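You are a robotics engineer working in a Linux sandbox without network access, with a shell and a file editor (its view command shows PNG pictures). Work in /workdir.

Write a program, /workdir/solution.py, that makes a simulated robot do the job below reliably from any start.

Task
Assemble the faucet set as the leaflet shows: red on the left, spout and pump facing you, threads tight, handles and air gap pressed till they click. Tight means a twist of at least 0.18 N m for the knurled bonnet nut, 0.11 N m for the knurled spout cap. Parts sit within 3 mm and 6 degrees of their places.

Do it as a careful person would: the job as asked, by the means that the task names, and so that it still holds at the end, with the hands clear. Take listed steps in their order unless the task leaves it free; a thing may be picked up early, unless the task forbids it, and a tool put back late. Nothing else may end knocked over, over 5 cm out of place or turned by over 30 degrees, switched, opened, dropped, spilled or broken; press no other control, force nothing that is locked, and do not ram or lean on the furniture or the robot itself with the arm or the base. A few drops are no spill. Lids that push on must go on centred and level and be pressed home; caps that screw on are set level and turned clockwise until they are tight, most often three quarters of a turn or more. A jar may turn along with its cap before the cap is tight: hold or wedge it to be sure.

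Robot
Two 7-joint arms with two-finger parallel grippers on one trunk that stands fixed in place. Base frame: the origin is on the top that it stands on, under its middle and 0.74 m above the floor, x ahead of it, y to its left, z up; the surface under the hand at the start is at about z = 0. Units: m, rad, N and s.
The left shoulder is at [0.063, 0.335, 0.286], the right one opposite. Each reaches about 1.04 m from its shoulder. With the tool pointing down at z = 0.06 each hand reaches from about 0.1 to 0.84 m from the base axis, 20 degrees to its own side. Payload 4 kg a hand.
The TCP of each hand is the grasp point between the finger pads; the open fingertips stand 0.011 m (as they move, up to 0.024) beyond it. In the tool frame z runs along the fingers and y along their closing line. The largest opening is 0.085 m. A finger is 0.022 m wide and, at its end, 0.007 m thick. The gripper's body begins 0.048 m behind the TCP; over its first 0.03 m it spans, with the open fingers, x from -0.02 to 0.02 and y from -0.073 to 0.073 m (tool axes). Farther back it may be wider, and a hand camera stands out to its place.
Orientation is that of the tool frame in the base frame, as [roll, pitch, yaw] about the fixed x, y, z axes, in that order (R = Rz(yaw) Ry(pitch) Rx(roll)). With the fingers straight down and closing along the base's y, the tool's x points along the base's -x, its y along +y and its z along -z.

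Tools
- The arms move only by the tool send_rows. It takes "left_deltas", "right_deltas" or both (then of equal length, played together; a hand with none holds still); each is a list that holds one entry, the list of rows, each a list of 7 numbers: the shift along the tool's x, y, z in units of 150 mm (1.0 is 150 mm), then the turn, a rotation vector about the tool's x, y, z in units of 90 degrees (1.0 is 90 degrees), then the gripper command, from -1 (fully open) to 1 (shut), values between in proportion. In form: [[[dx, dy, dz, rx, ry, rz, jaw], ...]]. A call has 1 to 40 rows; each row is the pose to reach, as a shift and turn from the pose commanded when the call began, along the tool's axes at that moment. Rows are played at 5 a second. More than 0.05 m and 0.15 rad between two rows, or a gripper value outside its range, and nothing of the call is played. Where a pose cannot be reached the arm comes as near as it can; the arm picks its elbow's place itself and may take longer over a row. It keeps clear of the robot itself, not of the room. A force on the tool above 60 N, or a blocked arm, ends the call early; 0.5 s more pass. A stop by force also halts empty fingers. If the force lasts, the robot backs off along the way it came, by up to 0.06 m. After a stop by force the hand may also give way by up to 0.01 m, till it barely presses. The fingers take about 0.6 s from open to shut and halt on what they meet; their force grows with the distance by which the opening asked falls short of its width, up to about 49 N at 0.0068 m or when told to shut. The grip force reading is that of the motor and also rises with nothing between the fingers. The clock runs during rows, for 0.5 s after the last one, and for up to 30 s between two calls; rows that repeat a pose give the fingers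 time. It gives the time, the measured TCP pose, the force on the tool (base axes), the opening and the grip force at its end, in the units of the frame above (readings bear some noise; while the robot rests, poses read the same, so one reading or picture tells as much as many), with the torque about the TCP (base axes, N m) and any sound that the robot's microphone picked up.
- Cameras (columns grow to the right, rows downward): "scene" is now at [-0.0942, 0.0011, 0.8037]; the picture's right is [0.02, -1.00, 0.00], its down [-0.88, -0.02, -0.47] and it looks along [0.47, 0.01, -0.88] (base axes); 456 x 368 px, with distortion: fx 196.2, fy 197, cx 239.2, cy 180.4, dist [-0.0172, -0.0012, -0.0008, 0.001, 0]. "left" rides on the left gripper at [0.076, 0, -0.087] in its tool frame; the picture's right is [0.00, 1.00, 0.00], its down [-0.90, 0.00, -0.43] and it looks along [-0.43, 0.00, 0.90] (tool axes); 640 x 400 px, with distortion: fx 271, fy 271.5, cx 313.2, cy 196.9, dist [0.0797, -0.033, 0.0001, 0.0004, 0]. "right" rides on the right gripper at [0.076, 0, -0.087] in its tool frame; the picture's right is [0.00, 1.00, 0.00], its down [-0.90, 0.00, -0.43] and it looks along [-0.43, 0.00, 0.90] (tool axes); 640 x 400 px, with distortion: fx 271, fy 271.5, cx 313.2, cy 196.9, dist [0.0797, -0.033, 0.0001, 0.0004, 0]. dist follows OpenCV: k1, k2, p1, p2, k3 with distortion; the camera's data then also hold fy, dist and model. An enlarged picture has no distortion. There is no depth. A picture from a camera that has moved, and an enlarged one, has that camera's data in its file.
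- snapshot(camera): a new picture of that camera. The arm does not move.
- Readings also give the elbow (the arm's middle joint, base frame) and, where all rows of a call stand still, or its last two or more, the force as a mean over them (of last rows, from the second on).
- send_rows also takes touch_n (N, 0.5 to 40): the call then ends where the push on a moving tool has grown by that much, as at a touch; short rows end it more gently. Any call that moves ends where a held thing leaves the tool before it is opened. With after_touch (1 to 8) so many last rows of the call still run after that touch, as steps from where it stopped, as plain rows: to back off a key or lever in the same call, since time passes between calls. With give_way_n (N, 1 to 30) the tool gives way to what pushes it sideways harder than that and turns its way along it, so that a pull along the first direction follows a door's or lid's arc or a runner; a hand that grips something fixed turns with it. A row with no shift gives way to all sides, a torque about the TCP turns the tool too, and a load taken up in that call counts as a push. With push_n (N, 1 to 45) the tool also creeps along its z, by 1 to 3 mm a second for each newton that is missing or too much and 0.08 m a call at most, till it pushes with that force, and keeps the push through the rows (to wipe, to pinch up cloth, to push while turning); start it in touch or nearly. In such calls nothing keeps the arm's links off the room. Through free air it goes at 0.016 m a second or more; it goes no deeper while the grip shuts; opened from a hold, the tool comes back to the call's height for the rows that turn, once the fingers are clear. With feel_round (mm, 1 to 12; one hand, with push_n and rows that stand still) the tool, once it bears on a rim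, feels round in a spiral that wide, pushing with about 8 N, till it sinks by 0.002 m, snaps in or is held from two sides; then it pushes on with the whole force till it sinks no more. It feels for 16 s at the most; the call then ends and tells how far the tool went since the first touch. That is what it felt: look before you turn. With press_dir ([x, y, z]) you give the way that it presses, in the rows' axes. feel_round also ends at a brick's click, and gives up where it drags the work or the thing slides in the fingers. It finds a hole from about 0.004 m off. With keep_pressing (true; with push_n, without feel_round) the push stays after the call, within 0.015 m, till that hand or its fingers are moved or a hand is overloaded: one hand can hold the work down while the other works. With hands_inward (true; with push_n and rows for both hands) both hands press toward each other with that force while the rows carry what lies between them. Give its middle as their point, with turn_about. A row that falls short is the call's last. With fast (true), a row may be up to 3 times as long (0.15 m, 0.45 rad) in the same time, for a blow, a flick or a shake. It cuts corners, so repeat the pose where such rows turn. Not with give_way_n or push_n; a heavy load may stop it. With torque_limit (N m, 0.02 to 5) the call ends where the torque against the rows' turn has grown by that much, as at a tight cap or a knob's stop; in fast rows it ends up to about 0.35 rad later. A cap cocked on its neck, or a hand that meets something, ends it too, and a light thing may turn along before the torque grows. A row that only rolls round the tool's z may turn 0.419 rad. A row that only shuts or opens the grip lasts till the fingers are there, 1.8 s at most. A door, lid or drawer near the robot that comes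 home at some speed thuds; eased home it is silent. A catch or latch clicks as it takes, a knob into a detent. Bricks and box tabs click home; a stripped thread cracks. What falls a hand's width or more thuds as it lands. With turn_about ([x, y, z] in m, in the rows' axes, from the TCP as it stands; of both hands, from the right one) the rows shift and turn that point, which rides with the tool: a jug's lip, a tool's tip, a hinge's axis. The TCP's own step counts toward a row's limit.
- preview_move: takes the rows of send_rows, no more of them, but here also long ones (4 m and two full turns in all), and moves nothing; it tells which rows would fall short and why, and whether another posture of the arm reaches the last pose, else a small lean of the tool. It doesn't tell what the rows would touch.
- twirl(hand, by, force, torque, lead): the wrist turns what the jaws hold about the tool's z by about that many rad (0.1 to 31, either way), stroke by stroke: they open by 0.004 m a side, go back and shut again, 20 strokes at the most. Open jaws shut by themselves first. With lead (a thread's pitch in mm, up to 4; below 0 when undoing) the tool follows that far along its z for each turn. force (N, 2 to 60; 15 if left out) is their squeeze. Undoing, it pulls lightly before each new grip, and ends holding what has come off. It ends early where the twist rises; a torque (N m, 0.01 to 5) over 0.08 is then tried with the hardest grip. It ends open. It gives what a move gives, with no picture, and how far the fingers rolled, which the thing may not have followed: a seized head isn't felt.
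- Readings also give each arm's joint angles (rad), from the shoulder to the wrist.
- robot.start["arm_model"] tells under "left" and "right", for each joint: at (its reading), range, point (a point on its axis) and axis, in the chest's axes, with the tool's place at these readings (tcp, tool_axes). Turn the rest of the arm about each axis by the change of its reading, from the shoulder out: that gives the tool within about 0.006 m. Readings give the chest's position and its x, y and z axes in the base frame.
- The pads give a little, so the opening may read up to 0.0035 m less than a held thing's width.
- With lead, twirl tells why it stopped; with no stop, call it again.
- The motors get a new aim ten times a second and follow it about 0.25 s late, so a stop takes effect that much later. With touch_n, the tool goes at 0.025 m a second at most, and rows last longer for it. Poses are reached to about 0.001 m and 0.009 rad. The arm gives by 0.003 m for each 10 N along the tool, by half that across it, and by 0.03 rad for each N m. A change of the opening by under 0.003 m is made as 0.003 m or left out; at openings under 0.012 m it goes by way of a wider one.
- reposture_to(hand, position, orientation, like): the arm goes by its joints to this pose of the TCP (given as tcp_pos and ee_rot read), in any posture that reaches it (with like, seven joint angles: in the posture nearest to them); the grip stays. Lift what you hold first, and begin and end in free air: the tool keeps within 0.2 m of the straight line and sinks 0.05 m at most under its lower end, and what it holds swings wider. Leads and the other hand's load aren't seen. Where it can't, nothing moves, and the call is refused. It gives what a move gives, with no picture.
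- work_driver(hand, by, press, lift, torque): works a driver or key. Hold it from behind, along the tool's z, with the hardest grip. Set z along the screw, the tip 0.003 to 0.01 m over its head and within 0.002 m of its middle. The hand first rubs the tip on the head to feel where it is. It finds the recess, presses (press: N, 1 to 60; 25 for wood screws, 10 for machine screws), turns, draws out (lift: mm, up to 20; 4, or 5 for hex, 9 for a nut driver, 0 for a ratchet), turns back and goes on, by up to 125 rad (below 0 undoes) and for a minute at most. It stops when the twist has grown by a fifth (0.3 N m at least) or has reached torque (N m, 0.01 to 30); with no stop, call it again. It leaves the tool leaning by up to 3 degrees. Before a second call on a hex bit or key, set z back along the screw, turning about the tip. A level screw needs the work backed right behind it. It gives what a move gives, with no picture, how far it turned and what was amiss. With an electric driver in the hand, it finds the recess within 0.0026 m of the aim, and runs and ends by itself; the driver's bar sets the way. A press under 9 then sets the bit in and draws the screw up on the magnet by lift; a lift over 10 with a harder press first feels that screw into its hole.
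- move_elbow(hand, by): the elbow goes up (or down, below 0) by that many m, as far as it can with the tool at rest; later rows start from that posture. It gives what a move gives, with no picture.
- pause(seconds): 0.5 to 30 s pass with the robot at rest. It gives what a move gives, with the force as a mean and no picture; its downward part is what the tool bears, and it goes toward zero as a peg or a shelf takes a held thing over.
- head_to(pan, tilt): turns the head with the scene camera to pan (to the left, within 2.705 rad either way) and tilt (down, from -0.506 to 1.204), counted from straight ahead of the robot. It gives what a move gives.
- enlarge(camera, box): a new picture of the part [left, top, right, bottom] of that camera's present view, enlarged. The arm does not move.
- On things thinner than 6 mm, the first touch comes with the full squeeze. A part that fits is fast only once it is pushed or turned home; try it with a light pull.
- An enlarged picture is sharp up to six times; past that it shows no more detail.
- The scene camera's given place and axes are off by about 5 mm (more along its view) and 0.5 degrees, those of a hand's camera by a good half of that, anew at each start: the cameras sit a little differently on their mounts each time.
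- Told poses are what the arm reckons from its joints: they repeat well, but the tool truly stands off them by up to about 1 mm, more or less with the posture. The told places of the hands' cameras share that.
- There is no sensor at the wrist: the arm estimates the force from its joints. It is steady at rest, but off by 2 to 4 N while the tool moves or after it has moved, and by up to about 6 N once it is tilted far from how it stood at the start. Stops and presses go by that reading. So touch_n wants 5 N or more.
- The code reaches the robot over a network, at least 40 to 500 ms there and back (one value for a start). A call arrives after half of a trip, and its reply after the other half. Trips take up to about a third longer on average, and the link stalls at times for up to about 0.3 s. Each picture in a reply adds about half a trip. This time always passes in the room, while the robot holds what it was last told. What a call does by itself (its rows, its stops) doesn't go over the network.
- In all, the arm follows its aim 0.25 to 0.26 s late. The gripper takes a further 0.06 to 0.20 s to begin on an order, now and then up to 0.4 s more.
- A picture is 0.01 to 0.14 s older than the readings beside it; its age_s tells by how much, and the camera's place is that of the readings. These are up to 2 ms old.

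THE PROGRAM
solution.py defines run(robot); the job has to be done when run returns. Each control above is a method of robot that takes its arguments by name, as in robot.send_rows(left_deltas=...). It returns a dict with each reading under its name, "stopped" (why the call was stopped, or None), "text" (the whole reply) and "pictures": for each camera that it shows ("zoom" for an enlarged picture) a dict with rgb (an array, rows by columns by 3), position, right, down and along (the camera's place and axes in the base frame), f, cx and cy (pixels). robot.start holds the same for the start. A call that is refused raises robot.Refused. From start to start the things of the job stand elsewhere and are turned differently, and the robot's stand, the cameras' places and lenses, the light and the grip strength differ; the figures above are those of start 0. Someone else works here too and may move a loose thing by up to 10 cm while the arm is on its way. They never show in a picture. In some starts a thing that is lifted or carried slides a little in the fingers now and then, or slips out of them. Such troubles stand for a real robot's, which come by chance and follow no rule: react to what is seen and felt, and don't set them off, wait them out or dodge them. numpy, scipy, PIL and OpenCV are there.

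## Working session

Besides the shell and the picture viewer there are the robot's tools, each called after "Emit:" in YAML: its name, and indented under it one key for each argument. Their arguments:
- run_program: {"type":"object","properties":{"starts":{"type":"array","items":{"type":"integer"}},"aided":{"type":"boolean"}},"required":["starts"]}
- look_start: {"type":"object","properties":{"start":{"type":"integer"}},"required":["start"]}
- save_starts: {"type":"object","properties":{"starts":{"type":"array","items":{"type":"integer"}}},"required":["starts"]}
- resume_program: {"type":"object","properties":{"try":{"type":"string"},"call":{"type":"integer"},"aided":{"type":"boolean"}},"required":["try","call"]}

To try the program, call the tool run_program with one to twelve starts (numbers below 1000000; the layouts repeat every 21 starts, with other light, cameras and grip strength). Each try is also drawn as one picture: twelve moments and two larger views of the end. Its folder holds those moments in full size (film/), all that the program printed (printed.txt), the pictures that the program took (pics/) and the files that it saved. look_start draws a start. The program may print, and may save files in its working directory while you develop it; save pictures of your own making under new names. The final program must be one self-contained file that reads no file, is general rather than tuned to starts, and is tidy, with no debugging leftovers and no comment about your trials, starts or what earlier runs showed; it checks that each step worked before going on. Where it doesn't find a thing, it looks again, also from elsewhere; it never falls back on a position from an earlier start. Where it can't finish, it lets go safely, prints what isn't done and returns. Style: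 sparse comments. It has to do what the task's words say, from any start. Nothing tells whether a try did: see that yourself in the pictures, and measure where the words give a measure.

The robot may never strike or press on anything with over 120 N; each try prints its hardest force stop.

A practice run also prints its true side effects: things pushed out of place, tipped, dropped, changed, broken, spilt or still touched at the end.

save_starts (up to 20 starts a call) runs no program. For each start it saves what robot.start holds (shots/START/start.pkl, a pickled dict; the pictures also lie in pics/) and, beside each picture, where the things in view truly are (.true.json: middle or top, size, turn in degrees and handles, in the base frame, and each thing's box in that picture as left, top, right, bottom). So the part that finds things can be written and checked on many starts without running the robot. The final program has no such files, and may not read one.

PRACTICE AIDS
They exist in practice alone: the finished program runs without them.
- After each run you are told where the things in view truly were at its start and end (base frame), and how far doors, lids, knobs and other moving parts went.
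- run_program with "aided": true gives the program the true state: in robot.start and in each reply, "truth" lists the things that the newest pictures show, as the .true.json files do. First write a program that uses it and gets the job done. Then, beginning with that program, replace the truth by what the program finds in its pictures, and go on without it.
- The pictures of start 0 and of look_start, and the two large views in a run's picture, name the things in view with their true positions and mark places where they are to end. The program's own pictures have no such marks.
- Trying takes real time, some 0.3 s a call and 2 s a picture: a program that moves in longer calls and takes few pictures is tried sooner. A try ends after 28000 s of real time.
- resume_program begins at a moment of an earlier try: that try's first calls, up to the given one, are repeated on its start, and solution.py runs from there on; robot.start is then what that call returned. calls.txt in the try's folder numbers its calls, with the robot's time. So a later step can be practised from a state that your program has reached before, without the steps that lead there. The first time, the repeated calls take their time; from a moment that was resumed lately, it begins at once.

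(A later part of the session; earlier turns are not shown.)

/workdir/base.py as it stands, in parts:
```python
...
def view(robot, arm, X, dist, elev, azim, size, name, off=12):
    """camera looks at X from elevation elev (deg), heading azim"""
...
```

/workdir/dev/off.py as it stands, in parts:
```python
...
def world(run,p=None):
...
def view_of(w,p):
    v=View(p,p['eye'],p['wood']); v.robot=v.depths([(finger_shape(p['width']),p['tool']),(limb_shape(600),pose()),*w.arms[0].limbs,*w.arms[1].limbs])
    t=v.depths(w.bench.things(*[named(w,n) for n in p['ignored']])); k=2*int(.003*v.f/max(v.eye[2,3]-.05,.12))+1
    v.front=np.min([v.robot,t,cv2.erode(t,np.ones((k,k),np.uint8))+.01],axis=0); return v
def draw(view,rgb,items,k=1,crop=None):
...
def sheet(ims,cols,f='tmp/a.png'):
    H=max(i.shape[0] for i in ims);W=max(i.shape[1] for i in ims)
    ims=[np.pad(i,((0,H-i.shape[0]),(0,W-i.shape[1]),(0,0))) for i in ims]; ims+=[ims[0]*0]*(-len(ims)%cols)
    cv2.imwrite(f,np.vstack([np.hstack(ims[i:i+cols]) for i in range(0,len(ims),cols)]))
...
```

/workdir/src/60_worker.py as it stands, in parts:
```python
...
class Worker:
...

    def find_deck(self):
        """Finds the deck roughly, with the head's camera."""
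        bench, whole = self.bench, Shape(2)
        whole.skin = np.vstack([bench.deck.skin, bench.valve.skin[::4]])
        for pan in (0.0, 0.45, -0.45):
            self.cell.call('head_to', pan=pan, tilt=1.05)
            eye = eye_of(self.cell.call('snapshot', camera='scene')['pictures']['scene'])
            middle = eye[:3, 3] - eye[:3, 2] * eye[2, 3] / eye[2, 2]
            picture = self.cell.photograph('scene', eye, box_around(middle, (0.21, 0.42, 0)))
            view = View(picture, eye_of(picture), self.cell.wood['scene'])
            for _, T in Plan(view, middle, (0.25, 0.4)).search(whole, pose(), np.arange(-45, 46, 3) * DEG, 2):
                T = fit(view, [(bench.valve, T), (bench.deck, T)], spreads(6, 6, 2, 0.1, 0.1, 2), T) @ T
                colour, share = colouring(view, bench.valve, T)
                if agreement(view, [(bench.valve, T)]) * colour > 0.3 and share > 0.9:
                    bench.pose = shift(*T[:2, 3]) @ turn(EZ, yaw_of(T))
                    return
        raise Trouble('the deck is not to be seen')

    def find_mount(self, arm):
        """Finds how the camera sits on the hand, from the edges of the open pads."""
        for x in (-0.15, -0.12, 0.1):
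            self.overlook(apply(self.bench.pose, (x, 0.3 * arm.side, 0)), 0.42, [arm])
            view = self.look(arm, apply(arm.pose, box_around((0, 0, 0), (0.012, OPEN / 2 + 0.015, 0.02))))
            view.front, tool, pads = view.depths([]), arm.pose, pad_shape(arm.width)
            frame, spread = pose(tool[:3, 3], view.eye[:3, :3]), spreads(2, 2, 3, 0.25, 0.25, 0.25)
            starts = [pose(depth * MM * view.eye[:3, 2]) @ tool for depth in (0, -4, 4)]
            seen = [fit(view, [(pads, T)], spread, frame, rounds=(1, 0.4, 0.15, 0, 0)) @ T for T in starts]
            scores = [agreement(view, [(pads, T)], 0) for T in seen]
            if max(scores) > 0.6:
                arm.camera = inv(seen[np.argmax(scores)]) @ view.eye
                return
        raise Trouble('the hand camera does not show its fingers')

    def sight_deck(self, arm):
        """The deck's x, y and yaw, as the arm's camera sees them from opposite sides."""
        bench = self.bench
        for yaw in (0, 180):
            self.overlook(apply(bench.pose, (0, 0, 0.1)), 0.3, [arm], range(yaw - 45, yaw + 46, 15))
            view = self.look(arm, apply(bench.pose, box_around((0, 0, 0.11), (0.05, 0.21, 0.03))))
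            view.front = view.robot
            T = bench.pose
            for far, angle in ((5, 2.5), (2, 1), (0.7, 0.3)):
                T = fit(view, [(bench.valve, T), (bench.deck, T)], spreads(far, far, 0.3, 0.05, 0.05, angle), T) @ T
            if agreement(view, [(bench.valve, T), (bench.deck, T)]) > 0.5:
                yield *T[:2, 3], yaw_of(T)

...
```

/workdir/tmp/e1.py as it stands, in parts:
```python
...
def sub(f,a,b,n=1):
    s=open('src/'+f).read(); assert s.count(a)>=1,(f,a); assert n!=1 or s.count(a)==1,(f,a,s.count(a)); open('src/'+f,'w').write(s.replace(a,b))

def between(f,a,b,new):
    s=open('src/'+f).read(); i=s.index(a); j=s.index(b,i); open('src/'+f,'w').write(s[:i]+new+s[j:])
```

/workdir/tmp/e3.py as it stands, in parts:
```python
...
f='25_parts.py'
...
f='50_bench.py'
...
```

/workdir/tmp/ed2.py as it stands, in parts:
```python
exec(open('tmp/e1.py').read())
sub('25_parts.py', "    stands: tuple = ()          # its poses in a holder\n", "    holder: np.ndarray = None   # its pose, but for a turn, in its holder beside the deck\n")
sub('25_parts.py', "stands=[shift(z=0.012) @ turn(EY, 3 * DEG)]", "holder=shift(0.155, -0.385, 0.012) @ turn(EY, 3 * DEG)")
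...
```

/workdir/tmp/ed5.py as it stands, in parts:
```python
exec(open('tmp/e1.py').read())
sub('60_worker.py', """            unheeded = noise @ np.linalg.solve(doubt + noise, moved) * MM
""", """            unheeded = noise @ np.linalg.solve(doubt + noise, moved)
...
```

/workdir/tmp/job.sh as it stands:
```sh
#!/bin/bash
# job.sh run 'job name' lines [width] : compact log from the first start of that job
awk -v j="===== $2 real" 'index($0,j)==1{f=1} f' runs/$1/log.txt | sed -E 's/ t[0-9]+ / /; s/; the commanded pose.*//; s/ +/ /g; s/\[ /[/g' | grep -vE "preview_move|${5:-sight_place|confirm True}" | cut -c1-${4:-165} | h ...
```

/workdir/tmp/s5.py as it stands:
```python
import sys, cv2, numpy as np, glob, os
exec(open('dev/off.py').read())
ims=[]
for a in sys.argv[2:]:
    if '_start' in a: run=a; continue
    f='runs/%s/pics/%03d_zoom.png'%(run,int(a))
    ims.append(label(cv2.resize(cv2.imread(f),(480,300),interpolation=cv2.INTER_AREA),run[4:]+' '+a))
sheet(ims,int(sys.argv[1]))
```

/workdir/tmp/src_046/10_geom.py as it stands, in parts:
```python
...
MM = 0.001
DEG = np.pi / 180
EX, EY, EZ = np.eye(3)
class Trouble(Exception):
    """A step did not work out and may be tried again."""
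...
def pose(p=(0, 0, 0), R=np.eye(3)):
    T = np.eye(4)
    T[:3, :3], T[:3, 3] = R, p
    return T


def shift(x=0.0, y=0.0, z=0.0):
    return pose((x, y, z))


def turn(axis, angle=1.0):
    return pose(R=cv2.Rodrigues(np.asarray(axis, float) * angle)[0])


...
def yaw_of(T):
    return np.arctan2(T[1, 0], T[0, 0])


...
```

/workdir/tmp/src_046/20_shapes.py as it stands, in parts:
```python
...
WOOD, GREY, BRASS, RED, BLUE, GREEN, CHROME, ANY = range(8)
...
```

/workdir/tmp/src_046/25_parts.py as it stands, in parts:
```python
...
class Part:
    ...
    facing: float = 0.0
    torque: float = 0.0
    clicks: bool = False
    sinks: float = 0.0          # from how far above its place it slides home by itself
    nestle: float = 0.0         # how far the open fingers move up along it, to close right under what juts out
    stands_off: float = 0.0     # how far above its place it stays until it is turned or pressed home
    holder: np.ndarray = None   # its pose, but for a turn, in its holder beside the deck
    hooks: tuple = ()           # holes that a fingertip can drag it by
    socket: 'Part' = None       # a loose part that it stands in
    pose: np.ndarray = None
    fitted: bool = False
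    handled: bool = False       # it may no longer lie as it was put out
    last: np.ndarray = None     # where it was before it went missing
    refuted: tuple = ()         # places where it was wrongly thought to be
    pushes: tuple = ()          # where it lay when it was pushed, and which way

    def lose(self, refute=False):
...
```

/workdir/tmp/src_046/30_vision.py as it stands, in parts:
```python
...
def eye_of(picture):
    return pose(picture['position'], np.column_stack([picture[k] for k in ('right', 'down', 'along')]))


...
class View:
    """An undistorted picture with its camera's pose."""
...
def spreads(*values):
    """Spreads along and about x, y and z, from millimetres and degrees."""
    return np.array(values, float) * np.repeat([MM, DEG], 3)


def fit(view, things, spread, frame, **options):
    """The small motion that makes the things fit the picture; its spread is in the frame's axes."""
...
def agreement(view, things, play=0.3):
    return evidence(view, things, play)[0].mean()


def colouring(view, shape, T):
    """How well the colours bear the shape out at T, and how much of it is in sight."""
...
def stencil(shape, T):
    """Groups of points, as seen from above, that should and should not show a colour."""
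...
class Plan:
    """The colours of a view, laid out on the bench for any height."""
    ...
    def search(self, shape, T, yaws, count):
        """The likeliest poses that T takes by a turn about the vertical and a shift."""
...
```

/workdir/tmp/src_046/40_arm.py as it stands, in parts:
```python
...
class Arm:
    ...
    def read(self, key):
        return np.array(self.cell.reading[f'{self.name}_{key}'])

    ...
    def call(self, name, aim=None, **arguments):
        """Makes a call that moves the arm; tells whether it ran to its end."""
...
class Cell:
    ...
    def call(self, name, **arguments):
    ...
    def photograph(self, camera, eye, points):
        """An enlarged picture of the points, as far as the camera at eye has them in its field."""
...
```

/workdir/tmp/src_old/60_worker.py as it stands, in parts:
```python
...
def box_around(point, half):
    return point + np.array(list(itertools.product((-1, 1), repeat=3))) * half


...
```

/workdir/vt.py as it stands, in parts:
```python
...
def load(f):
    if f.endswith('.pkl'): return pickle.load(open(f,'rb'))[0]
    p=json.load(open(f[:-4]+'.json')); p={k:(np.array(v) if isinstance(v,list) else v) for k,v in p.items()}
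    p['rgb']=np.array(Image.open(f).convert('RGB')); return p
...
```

```bash
cd /workdir && python3 - <<'E'
exec(open('tmp/e1.py').read())
sub('25_parts.py',"    socket: 'Part' = None       # a loose part that it stands in","    socket: object = None       # a loose part that it stands in")
E
python3 tmp/d2.py 2>&1 | tail -70
```

```text
start158 first [ 0.44  7.26 -2.55 -5.61  0.79  0.52] | best wrong [0.44 0.79 0.54]
start159 first [0.49 0.14 2.63 0.8  0.9  0.81] | best wrong [0.42 0.72 0.55]
start160 first [0.43 6.61 3.07 0.6  0.87 0.68] | best wrong [0.38 0.58 0.48]
start161 first [0.53 1.4  0.33 0.46 0.91 0.75] | best wrong [0.46 0.71 0.53]
start163 first [0.46 1.8  1.14 0.   0.87 0.76] | best wrong [0.36 0.57 0.56]
start164 first [ 0.51 -2.87  5.24  0.33  0.9   0.73] | best wrong [0.41 0.62 0.54]
start165 first [ 0.48 -6.4   4.03  0.66  0.9   0.74] | best wrong [0.43 0.72 0.52]
start166 first [0.46 4.34 1.21 1.03 0.9  0.8 ] | best wrong [0.41 0.68 0.59]
start167 first [ 0.44  6.69 -6.55 -5.49  0.82  0.51] | best wrong [0.44 0.82 0.51]
start157 first [ 0.52 -1.12  2.82  0.18  0.89  0.76] | best wrong [0.39 0.57 0.52]
start161 first [0.56 1.39 0.29 0.39 0.92 0.74] | best wrong [0.46 0.72 0.53]
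start163 first [ 0.46  1.75  1.27 -0.09  0.88  0.74] | best wrong [0.37 0.74 0.56]
start165 first [ 0.47 -6.72  4.02  0.6   0.9   0.73] | best wrong [0.43 0.71 0.56]
start167 first [ 0.46 11.29 -9.07  0.41  0.9   0.75] | best wrong [0.4  0.55 0.47]
start0 first [ 0.46 -4.26  1.12 -0.44  0.88  0.76] | best wrong [0.43 0.69 0.51]
start9 first [ 0.52 -2.19  4.    0.53  0.89  0.77] | best wrong [0.39 0.6  0.54]
start0 first [ 0.48 -3.59  1.1  -0.44  0.88  0.78] | best wrong [0.43 0.77 0.5 ]
start1 first [ 0.5   3.82  8.03 -0.02  0.89  0.8 ] | best wrong [0.41 0.51 0.57]
start11 first [  0.52 -17.5   -1.09   0.43   0.91   0.78] | best wrong [0.4  0.63 0.51]
start13 first [ 0.53 -5.04 -3.06 -0.21  0.9   0.81] | best wrong [0.41 0.67 0.55]
start15 first [ 0.51 -1.23  5.93 -0.53  0.9   0.78] | best wrong [0.4  0.72 0.57]
start2 first [ 0.48 -3.85 -3.36 -0.24  0.91  0.73] | best wrong [0.4  0.67 0.51]
start20 first [ 0.53 -2.74  1.94  0.3   0.9   0.76] | best wrong [0.41 0.66 0.58]
start3 first [0.51 3.37 4.52 0.35 0.92 0.78] | best wrong [0.41 0.64 0.53]
start4 first [ 0.53 -6.57  4.89  0.27  0.89  0.71] | best wrong [0.4  0.65 0.55]
start5 first [0.47 2.59 0.92 0.1  0.89 0.79] | best wrong [0.41 0.77 0.56]
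start7 first [ 0.47  1.81 10.22  0.35  0.9   0.71] | best wrong [0.39 0.59 0.52]
start9 first [ 0.53 -1.86  4.17  0.54  0.89  0.79] | best wrong [0.41 0.63 0.52]
start11 first [  0.53 -17.64  -1.05   0.32   0.91   0.82] | best wrong [0.4  0.73 0.58]
start15 first [ 0.51 -1.2   5.89 -0.5   0.9   0.78] | best wrong [0.4  0.72 0.56]
start19 first [ 0.44 -2.36 -5.6   0.21  0.9   0.66] | best wrong [0.41 0.68 0.57]
start2 first [ 0.5  -3.55 -3.32 -0.3   0.91  0.79] | best wrong [0.4  0.59 0.56]
start5 first [0.47 2.6  0.92 0.09 0.89 0.79] | best wrong [0.41 0.77 0.56]
start9 first [ 0.52 -2.03  4.12  0.57  0.9   0.78] | best wrong [0.42 0.7  0.51]
start168 first [ 0.51 -5.2  -5.87  0.36  0.89  0.73] | best wrong [0.45 0.72 0.52]
start169 first [ 0.49 -2.63  3.9   0.48  0.89  0.72] | best wrong [0.39 0.54 0.52]
start170 first [0.46 6.82 6.42 1.01 0.92 0.73] | best wrong [0.4  0.7  0.54]
start171 first [ 0.47  0.84 -0.67  0.6   0.9   0.78] | best wrong [0.44 0.77 0.54]
start172 first [0.5  0.49 2.54 0.15 0.91 0.82] | best wrong [0.42 0.74 0.57]
start173 first [ 0.45 -5.13 -2.22  0.91  0.93  0.76] | best wrong [0.42 0.71 0.6 ]
start174 first [  0.52 -11.48   5.76   0.46   0.9    0.7 ] | best wrong [0.39 0.69 0.52]
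start175 first [ 0.49 -2.58 -4.53  0.21  0.91  0.64] | best wrong [0.4  0.74 0.52]
start176 first [0.46 7.5  6.66 0.8  0.91 0.78] | best wrong [0.37 0.5  0.57]
start177 first [0.51 3.3  1.73 0.1  0.87 0.7 ] | best wrong [0.39 0.6  0.5 ]
start178 first [ 0.54  3.97 -4.86  0.75  0.92  0.71] | best wrong [0.43 0.74 0.52]
start179 first [ 0.52 -2.85 -0.98  0.16  0.9   0.75] | best wrong [0.39 0.67 0.54]
start180 first [ 0.45 -8.13  4.89  0.65  0.9   0.7 ] | best wrong [0.4  0.72 0.56]
start181 first [ 0.53  9.08  1.94 -0.14  0.88  0.76] | best wrong [0.39 0.56 0.53]
start182 first [ 0.52  0.91 -2.08 -0.07  0.91  0.76] | best wrong [0.44 0.77 0.6 ]
start183 first [ 0.48 -9.87 -9.33  0.26  0.9   0.81] | best wrong [0.4  0.65 0.57]
start184 first [ 0.5  -1.65 -5.32  0.55  0.87  0.76] | best wrong [0.36 0.55 0.54]
start185 first [ 0.5   0.28 -5.62  0.22  0.91  0.69] | best wrong [0.41 0.73 0.52]
start186 first [ 0.53  0.02 -2.65  0.5   0.91  0.72] | best wrong [0.46 0.71 0.55]
start187 first [ 0.49 -2.67  5.67  0.5   0.89  0.74] | best wrong [0.41 0.65 0.54]
start188 first [ 0.53  0.37 -1.14  0.81  0.91  0.77] | best wrong [0.44 0.71 0.52]
start189 first [ 0.54 -2.58 -4.52  0.02  0.9   0.78] | best wrong [0.41 0.64 0.54]
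start190 first [ 0.46  5.47 -1.29 -5.02  0.84  0.39] | best wrong [0.46 0.84 0.47]
start191 first [ 0.55 -5.84 10.3   0.1   0.89  0.72] | best wrong [0.42 0.63 0.59]
start192 first [ 0.47 -9.82  0.53 -0.06  0.9   0.7 ] | best wrong [0.4  0.56 0.48]
start193 first [ 0.53 -2.51 -2.85  0.11  0.9   0.8 ] | best wrong [0.41 0.66 0.56]
start194 first [ 0.42  3.07 55.56 -6.01  0.6   0.56] | best wrong [0.42 0.68 0.56]
start195 first [  0.49 -10.03  10.62   0.78   0.89   0.72] | best wrong [0.38 0.69 0.55]
start196 first [ 0.47  4.45 -4.27 -1.05  0.94  0.69] | best wrong [0.45 0.83 0.55]
start197 first [ 0.44 -3.88 -2.38  0.78  0.92  0.76] | best wrong [0.43 0.72 0.57]
start198 first [ 0.45 -4.25  1.74 -0.17  0.91  0.6 ] | best wrong [0.4  0.58 0.58]
start199 first [  0.5  -13.32  -0.23   0.67   0.89   0.75] | best wrong [0.4  0.67 0.54]
start200 first [ 0.52 -7.25  2.77 -0.4   0.89  0.75] | best wrong [0.39 0.61 0.5 ]
start201 first [ 0.5  -5.25 -5.52 -0.14  0.9   0.77] | best wrong [0.42 0.7  0.51]
start202 first [  0.53 -10.76  -1.49   0.37   0.89   0.8 ] | best wrong [0.41 0.61 0.56]
start203 first [ 0.52  2.05 -1.18  0.08  0.91  0.76] | best wrong [0.44 0.76 0.58]
```

```bash
cd /workdir && cat > tmp/d3.py <<'E'
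import os; os.environ['OMP_NUM_THREADS']='1'
exec(open('tmp/d2.py').read().split("if __name__=='__main__':\n    print(len")[0])
def one(run):
    w=world(run); b=w.bench; p,view,middle=scene(run); F=Y0(run); out=[]
    for s,T in Plan(view, middle, (0.25, 0.4)).search(b.valve, pose(), np.arange(-45, 46, 2) * DEG, 4):
        for far,angle in ((6,2),(3,1)):
            T = fit(view, [(b.valve, T), (b.deck, T)], spreads(far, far, 2, 0.1, 0.1, angle), T) @ T
        out.append((s,*((T[:2,3]-F)/MM),yaw_of(T)/DEG,colouring(view,b.valve,T)[0],agreement(view,[(b.valve,T)]),agreement(view,[(b.deck,T)])))
    return run,np.array(out)
if __name__=='__main__':
    with Pool(2) as P: res=P.map(one,RUNS)
    G=[];B=[]
    for run,o in res:
        good=(np.hypot(o[:,1],o[:,2])<22)&(abs(o[:,3])<2)
        if not good[0]: print(run,o)
        G+=list(o[good]); B+=list(o[~good])
    G=np.array(G);B=np.array(B); print(len(res),len(G),len(B))
    print('good',*np.percentile(G,[0,5,50,100],axis=0),sep='\n'); print('bad',*np.percentile(B,[0,50,95,100],axis=0),sep='\n')
E
python3 tmp/d3.py 2>&1 | tail -40
```

```text
124 181 315
good
[  0.72 -17.44 -10.92  -0.58   0.77   0.47   0.63]
[  0.74 -11.25  -7.38  -0.38   0.87   0.62   0.75]
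[ 0.77 -0.41  0.62  0.32  0.9   0.76  0.8 ]
[ 0.84 14.13 21.24  1.09  0.94  0.82  0.88]
bad
[   0.44 -238.38 -205.91  -38.88    0.34    0.26    0.16]
[  0.66   4.53  69.14 -16.02   0.6    0.52   0.44]
[  0.74  26.7  137.19  16.12   0.77   0.59   0.76]
[  0.76  39.38 183.69  44.61   0.79   0.66   0.81]
```

```bash
cd /workdir && cat > tmp/d4.py <<'E'
import os; os.environ['OMP_NUM_THREADS']='1'
exec(open('tmp/d2.py').read().split("if __name__=='__main__':\n    print(len")[0])
def one(f):
    run=f.split('/')[1]; p=pic(f); w=world(run,p); b=w.bench; view=view_of(w,p); view.front=view.robot; F=Y0(run); out=[]
    for T in (shift(*F),shift(*F+(0,.055)),shift(*F+(0.003,-.03))@turn(EZ,.05),shift(*F+(.008,-.003))@turn(EZ,-.1)):
        for far, angle in ((5, 2.5), (2, 1), (0.7, 0.3)):
            T = fit(view, [(b.valve, T), (b.deck, T)], spreads(far, far, 0.3, 0.05, 0.05, angle), T) @ T
        out.append((*((T[:2,3]-F)/MM),yaw_of(T)/DEG,colouring(view,b.valve,T)[0],agreement(view,[(b.valve,T)]),agreement(view,[(b.valve,T),(b.deck,T)]),agreement(view,[(b.deck,T)])))
    return f,np.array(out)
if __name__=='__main__':
    fs=[f for r in ('037','045','046','024') for f in sorted(glob.glob('runs/%s_start*/v00*_sight_deck.pk'%r))]
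    with Pool(2) as P: res=P.map(one,fs)
    A=np.vstack([o for f,o in res]); good=(np.hypot(A[:,0],A[:,1])<4)&(abs(A[:,2])<1)
    print(len(fs),good.reshape(-1,4).sum(0))
    print('good',*np.percentile(A[good],[0,5,50,100],axis=0),sep='\n'); print('bad',*np.percentile(A[~good],[0,50,95,100],axis=0),sep='\n')
E
python3 tmp/d4.py 2>&1 | tail -40; bash tmp/job.sh 2>/dev/null | head -2; cat runs/047_start196/printed.txt
```

```text
192 [192   0   0 192]
good
[-3.03 -2.96 -0.49  0.66  0.68  0.67  0.57]
[-1.59 -1.49 -0.29  0.85  0.74  0.71  0.61]
[-0.31  0.16 -0.02  0.96  0.81  0.76  0.68]
[1.9  2.76 0.46 0.98 0.88 0.84 0.89]
bad
[ -4.64 -31.32  -0.52   0.35   0.41   0.47   0.5 ]
[-1.11 13.82 -0.05  0.65  0.52  0.6   0.69]
[ 0.09 58.02  0.35  0.89  0.57  0.65  0.8 ]
[ 1.44 60.48  0.54  0.91  0.6   0.7   0.86]
spout cap: it slipped out of the fingers
spout cap: there is no way to take it
spout cap: there is no way to take it
air gap cover: it slipped out of the fingers
air gap cover: it slipped out of the fingers
```

```bash
cd /workdir && python3 - <<'E'
exec(open('tmp/e1.py').read())
between('60_worker.py',"    def find_deck(self):","    def find_mount(self, arm):",'''    def deck_in(self, view, middle, half, depth, known=()):
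        """The deck's pose that suits the valve body best, and how well; its own speckle suits nearly any."""
        bench, found = self.bench, [(0, 0, None)]
        spotted = Plan(view, middle, half).search(bench.valve, pose(), np.arange(-44, 45, 2) * DEG, 3)
        for T in [*known, *[T for _, T in spotted]]:
            for far, angle in ((5, 2.5), (2, 1), (0.7, 0.3)):
                T = fit(view, [(bench.valve, T), (bench.deck, T)], spreads(far, far, depth, 0.05, 0.05, angle), T) @ T
            found.append((agreement(view, [(bench.valve, T)]), np.prod(colouring(view, bench.valve, T)), T))
        return max(found, key=lambda option: option[0] * option[1])

    def find_deck(self):
        """Finds the deck roughly, with the head's camera."""
        for pan in (0.0, 0.45, -0.45):
            self.cell.call('head_to', pan=pan, tilt=1.05)
            eye = eye_of(self.cell.call('snapshot', camera='scene')['pictures']['scene'])
            middle = eye[:3, 3] - eye[:3, 2] * eye[2, 3] / eye[2, 2]
            picture = self.cell.photograph('scene', eye, box_around(middle, (0.21, 0.42, 0)))
            edge, colour, T = self.deck_in(View(picture, eye_of(picture), self.cell.wood['scene']), middle, (0.25, 0.4), 2)
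            if edge * colour > 0.4:
                self.bench.pose = shift(*T[:2, 3]) @ turn(EZ, yaw_of(T))
                return
        raise Trouble('the deck is not to be seen')

''')
sub('60_worker.py','''            T = bench.pose
            for far, angle in ((5, 2.5), (2, 1), (0.7, 0.3)):
                T = fit(view, [(bench.valve, T), (bench.deck, T)], spreads(far, far, 0.3, 0.05, 0.05, angle), T) @ T
            if agreement(view, [(bench.valve, T), (bench.deck, T)]) > 0.5:
''','''            edge, _, T = self.deck_in(view, bench.pose[:3, 3], (0.08, 0.1), 0.3, [bench.pose])
            if edge > 0.63:
''')
E
cat > tmp/d5.py <<'E'
import os; os.environ['OMP_NUM_THREADS']='1'
exec(open('tmp/d2.py').read().split("if __name__=='__main__':\n    print(len")[0])
def one(f):
    run=f.split('/')[1]; p=pic(f); w=world(run,p); b=w.bench; view=view_of(w,p); view.front=view.robot; F=Y0(run); out=[]
    for T in (p['deck'],shift(*F+(0,.055))):
        e,c,T=w.deck_in(view,T[:3,3],(.08,.1),.3,[T]); out.append((*((T[:2,3]-F)/MM),yaw_of(T)/DEG,e,c))
    return np.array(out)
def two(run):
    w=world(run); p,view,middle=scene(run); e,c,T=w.deck_in(view,middle,(.25,.4),2); return (*((T[:2,3]-Y0(run))/MM),yaw_of(T)/DEG,e,c,e*c)
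if __name__=='__main__':
    fs=[f for r in ('037','045','046','024') for f in sorted(glob.glob('runs/%s_start*/v00*_sight_deck.pk'%r))]
    with Pool(2) as P: S=np.array(P.map(two,RUNS)); A=np.array(P.map(one,fs))
    for X in (S,A[:,0],A[:,1]): print(*np.percentile(X,[0,2,50,98,100],axis=0),'',sep='\n')
E
time python3 tmp/d5.py 2>&1 | tail -40
```

```text
[-17.52 -10.9   -0.54   0.57   0.83   0.47]
[-13.05  -9.24  -0.5    0.68   0.87   0.61]
[-0.65  0.68  0.34  0.76  0.9   0.68]
[10.5  10.23  0.98  0.82  0.93  0.75]
[13.36 15.79  1.11  0.83  0.94  0.75]

[-3.04 -2.8  -0.5   0.66  0.57]
[-1.72 -2.08 -0.33  0.72  0.72]
[-0.34  0.16 -0.01  0.81  0.86]
[1.3  1.76 0.34 0.86 0.9 ]
[1.89 2.73 0.48 0.87 0.97]

[-4.54 -2.79 -0.47  0.43  0.55]
[-2.68 -0.51 -0.4   0.46  0.72]
[-1.12 26.76 -0.06  0.52  0.86]
[ 0.51 39.71  0.38  0.82  0.91]
[ 1.89 42.9   0.46  0.86  0.97]

real	8m59.606s
user	17m30.621s
sys	0m5.623s
```

View /workdir/runs/047_start196/film.png

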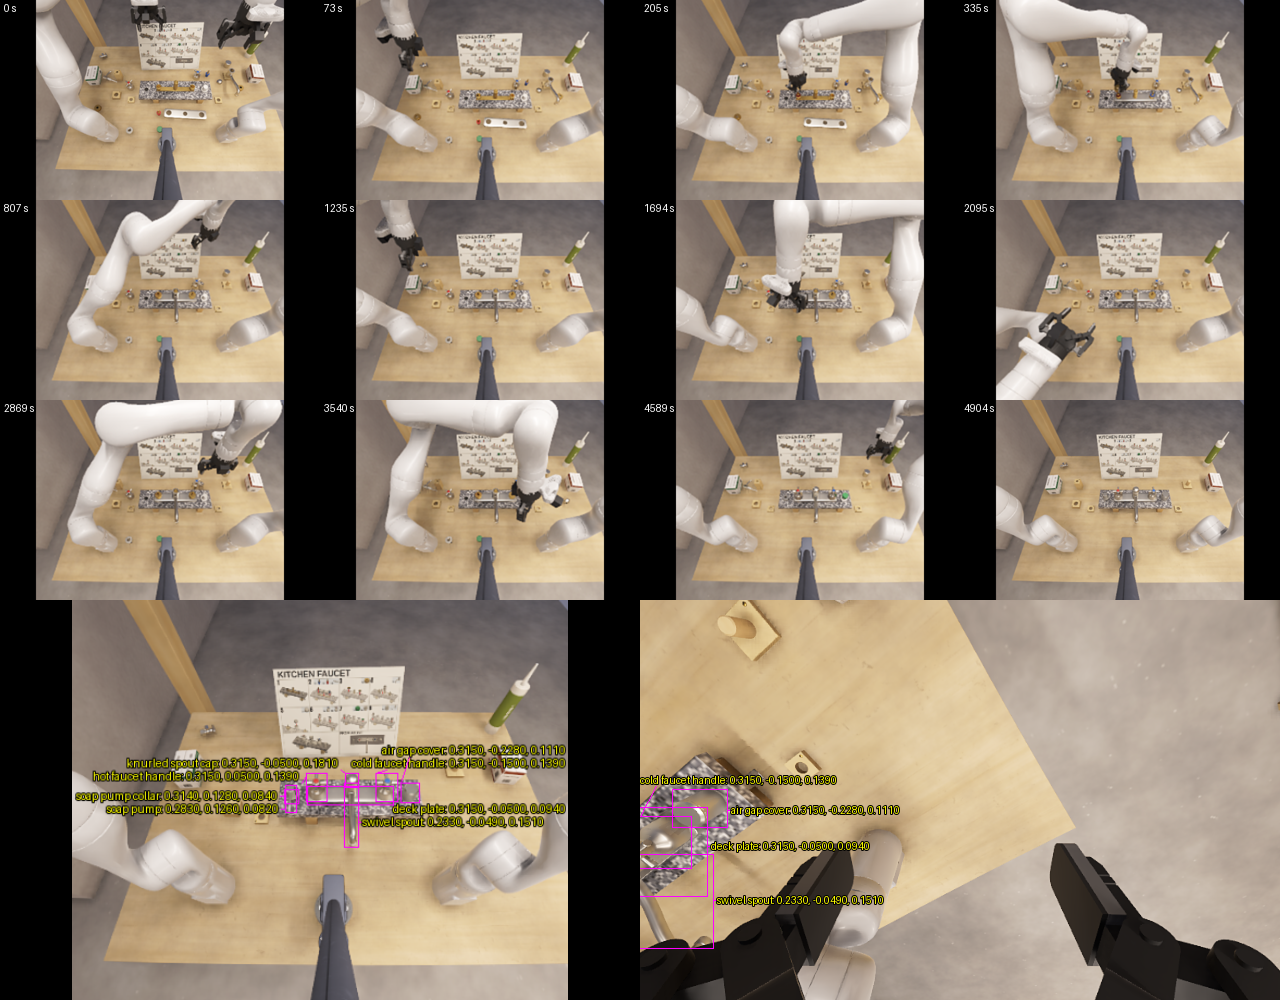

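```bash
cd /workdir && cat > tmp/d6.py <<'E'
exec(open('tmp/d2.py').read().split("if __name__=='__main__':\n    print(len")[0].replace("__name__='x'; ","__name__='os'; "))
f=sorted(glob.glob('runs/046_start180/v00*_sight_deck.pk'))[0]
run=f.split('/')[1]; p=pic(f); w=world(run,p); b=w.bench; view=view_of(w,p); view.front=view.robot; F=Y0(run)
for s,T in Plan(view,F+(0,.055),(.08,.1)).search(b.valve,pose(),np.arange(-44,45,2)*DEG,6): print(s,(T[:2,3]-F)/MM,yaw_of(T)/DEG)
for k,wanted,P in stencil(b.valve,pose()): print(k,wanted,len(P),np.percentile(P/MM,[0,25,50,75,100],axis=0).T)
E
python3 tmp/d6.py; python3 - <<'E'
import glob,json,os
import numpy as np
L=[l.split() for l in open('/workdir/runs/047_start196/calls.txt')]
en=[(int(l[0]),float(l[1])) for l in L if l[3] in('enlarge',)]
fs=sorted(glob.glob('/workdir/runs/047_start196/pics/*_zoom.json'),key=lambda f:int(os.path.basename(f).split('_')[0]))
print(len(en),len(fs))
out=[]
for (n,t),f in zip(en,fs):
    if 640<t<3900:
        d=json.load(open(f)); p=np.array(d['position']); a=np.array(d['along']); g=p-a*p[2]/a[2]
        out.append('%s:%d f%d'%(os.path.basename(f).split('_')[0],t,d['f']))
print(len(out)); print(' '.join(out[:150]))
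E
```

```text
0.7531930804252625 [ 2. 35.] -2.0
0.7014999985694885 [ 2. 61.] -12.0
0.6111403107643127 [ 12. 137.] -16.0
0.6063612699508667 [  6. 115.] -14.0
0.49826037883758545 [-24.  73.] 22.0
0.4933590590953827 [-32.  99.] 22.0
1 True 58 [[ -19.56   -7.44    0.09    7.69   19.22]
 [-197.27 -185.29 -176.4  -170.46 -158.87]
 [  86.62   87.    117.25  119.    119.  ]]
2 True 70 [[ -13.31   -7.66    1.56   10.95   15.09]
 [-115.17  -58.02  -21.94   52.62  113.25]
 [  89.75   91.75   92.     94.    178.25]]
2 False 70 [[ -26.    -18.     -5.     18.     24.  ]
 [-204.   -144.    -44.     53.    122.  ]
 [  86.62   87.69   89.75   89.75  118.4 ]]
564 564
359
301:649 f432 309:661 f402 313:669 f1307 314:670 f352 317:673 f947 323:682 f728 333:694 f417 334:695 f436 338:700 f434 339:700 f419 347:722 f416 348:723 f436 353:729 f502 354:729 f503 362:754 f864 366:760 f417 367:761 f439 372:766 f434 373:766 f421 381:788 f416 382:789 f436 386:794 f504 387:794 f505 391:802 f443 396:807 f376 400:813 f443 405:825 f649 413:841 f448 417:846 f446 422:852 f431 430:877 f535 437:900 f380 441:905 f380 445:911 f379 453:933 f379 457:942 f446 466:959 f445 470:964 f381 474:972 f380 479:994 f1001 483:999 f500 484:1000 f502 489:1004 f417 490:1005 f439 497:1025 f419 498:1026 f437 502:1032 f435 503:1032 f421 510:1046 f446 514:1051 f448 519:1057 f380 523:1062 f380 527:1067 f555 559:1088 f540 566:1101 f446 572:1113 f379 580:1131 f379 584:1136 f445 588:1141 f448 592:1149 f610 596:1155 f448 601:1166 f379 605:1171 f448 610:1177 f379 615:1205 f971 623:1228 f417 624:1229 f439 628:1234 f504 629:1235 f505 638:1257 f416 639:1258 f437 643:1263 f434 644:1264 f422 652:1285 f993 656:1293 f419 657:1294 f439 665:1314 f419 666:1315 f439 673:1333 f504 674:1333 f502 681:1349 f435 682:1350 f419 686:1356 f555 690:1361 f379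 699:1382 f537 704:1397 f433 711:1411 f653 716:1425 f380 720:1432 f445 724:1437 f381 728:1445 f445 733:1453 f380 737:1459 f431 741:1469 f380 745:1476 f379 752:1485 f446 756:1490 f379 760:1498 f444 764:1503 f759 768:1512 f419 769:1513 f439 773:1518 f433 774:1518 f417 783:1540 f416 784:1541 f437 788:1546 f500 789:1547 f500 793:1555 f445 797:1561 f445 802:1572 f657 810:1590 f380 814:1596 f380 818:1606 f446 823:1614 f433 832:1641 f535 840:1660 f446 844:1667 f445 848:1676 f448 852:1685 f380 857:1693 f379 865:1713 f379 869:1718 f377 873:1725 f377 877:1733 f1227 881:1743 f500 882:1744 f500 886:1749 f416 887:1750 f441 895:1773 f419 896:1775 f437 900:1779 f434 901:1780 f420 910:1798 f443 914:1803 f444 918:1809 f379 922:1815 f379 926:1821 f558 930:1829 f445 935:1849 f540 943:1866 f381 952:1886 f379 956:1892 f443 960:1901 f609 964:1910 f377 968:1918 f448 972:1926 f379 976:1932 f379 980:1938 f377 985:1961 f954 995:1985 f502
```

```bash
cd /workdir && cat >> tmp/d6.py <<'E'
sheet([draw(view,p['rgb'],[(b.valve,shift(*F))])]+[cv2.cvtColor((view.colours[k]*(view.front>8)*255).astype(np.uint8),8) for k in (BRASS,GREY)],2,'tmp/b.png')
E
python3 tmp/d6.py >/dev/null; python3 tmp/s5.py 4 047_start196 309 313 314 317 323 333 334 338 339 347 348 353 354 362 405 479
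```

```text
(no output)
```

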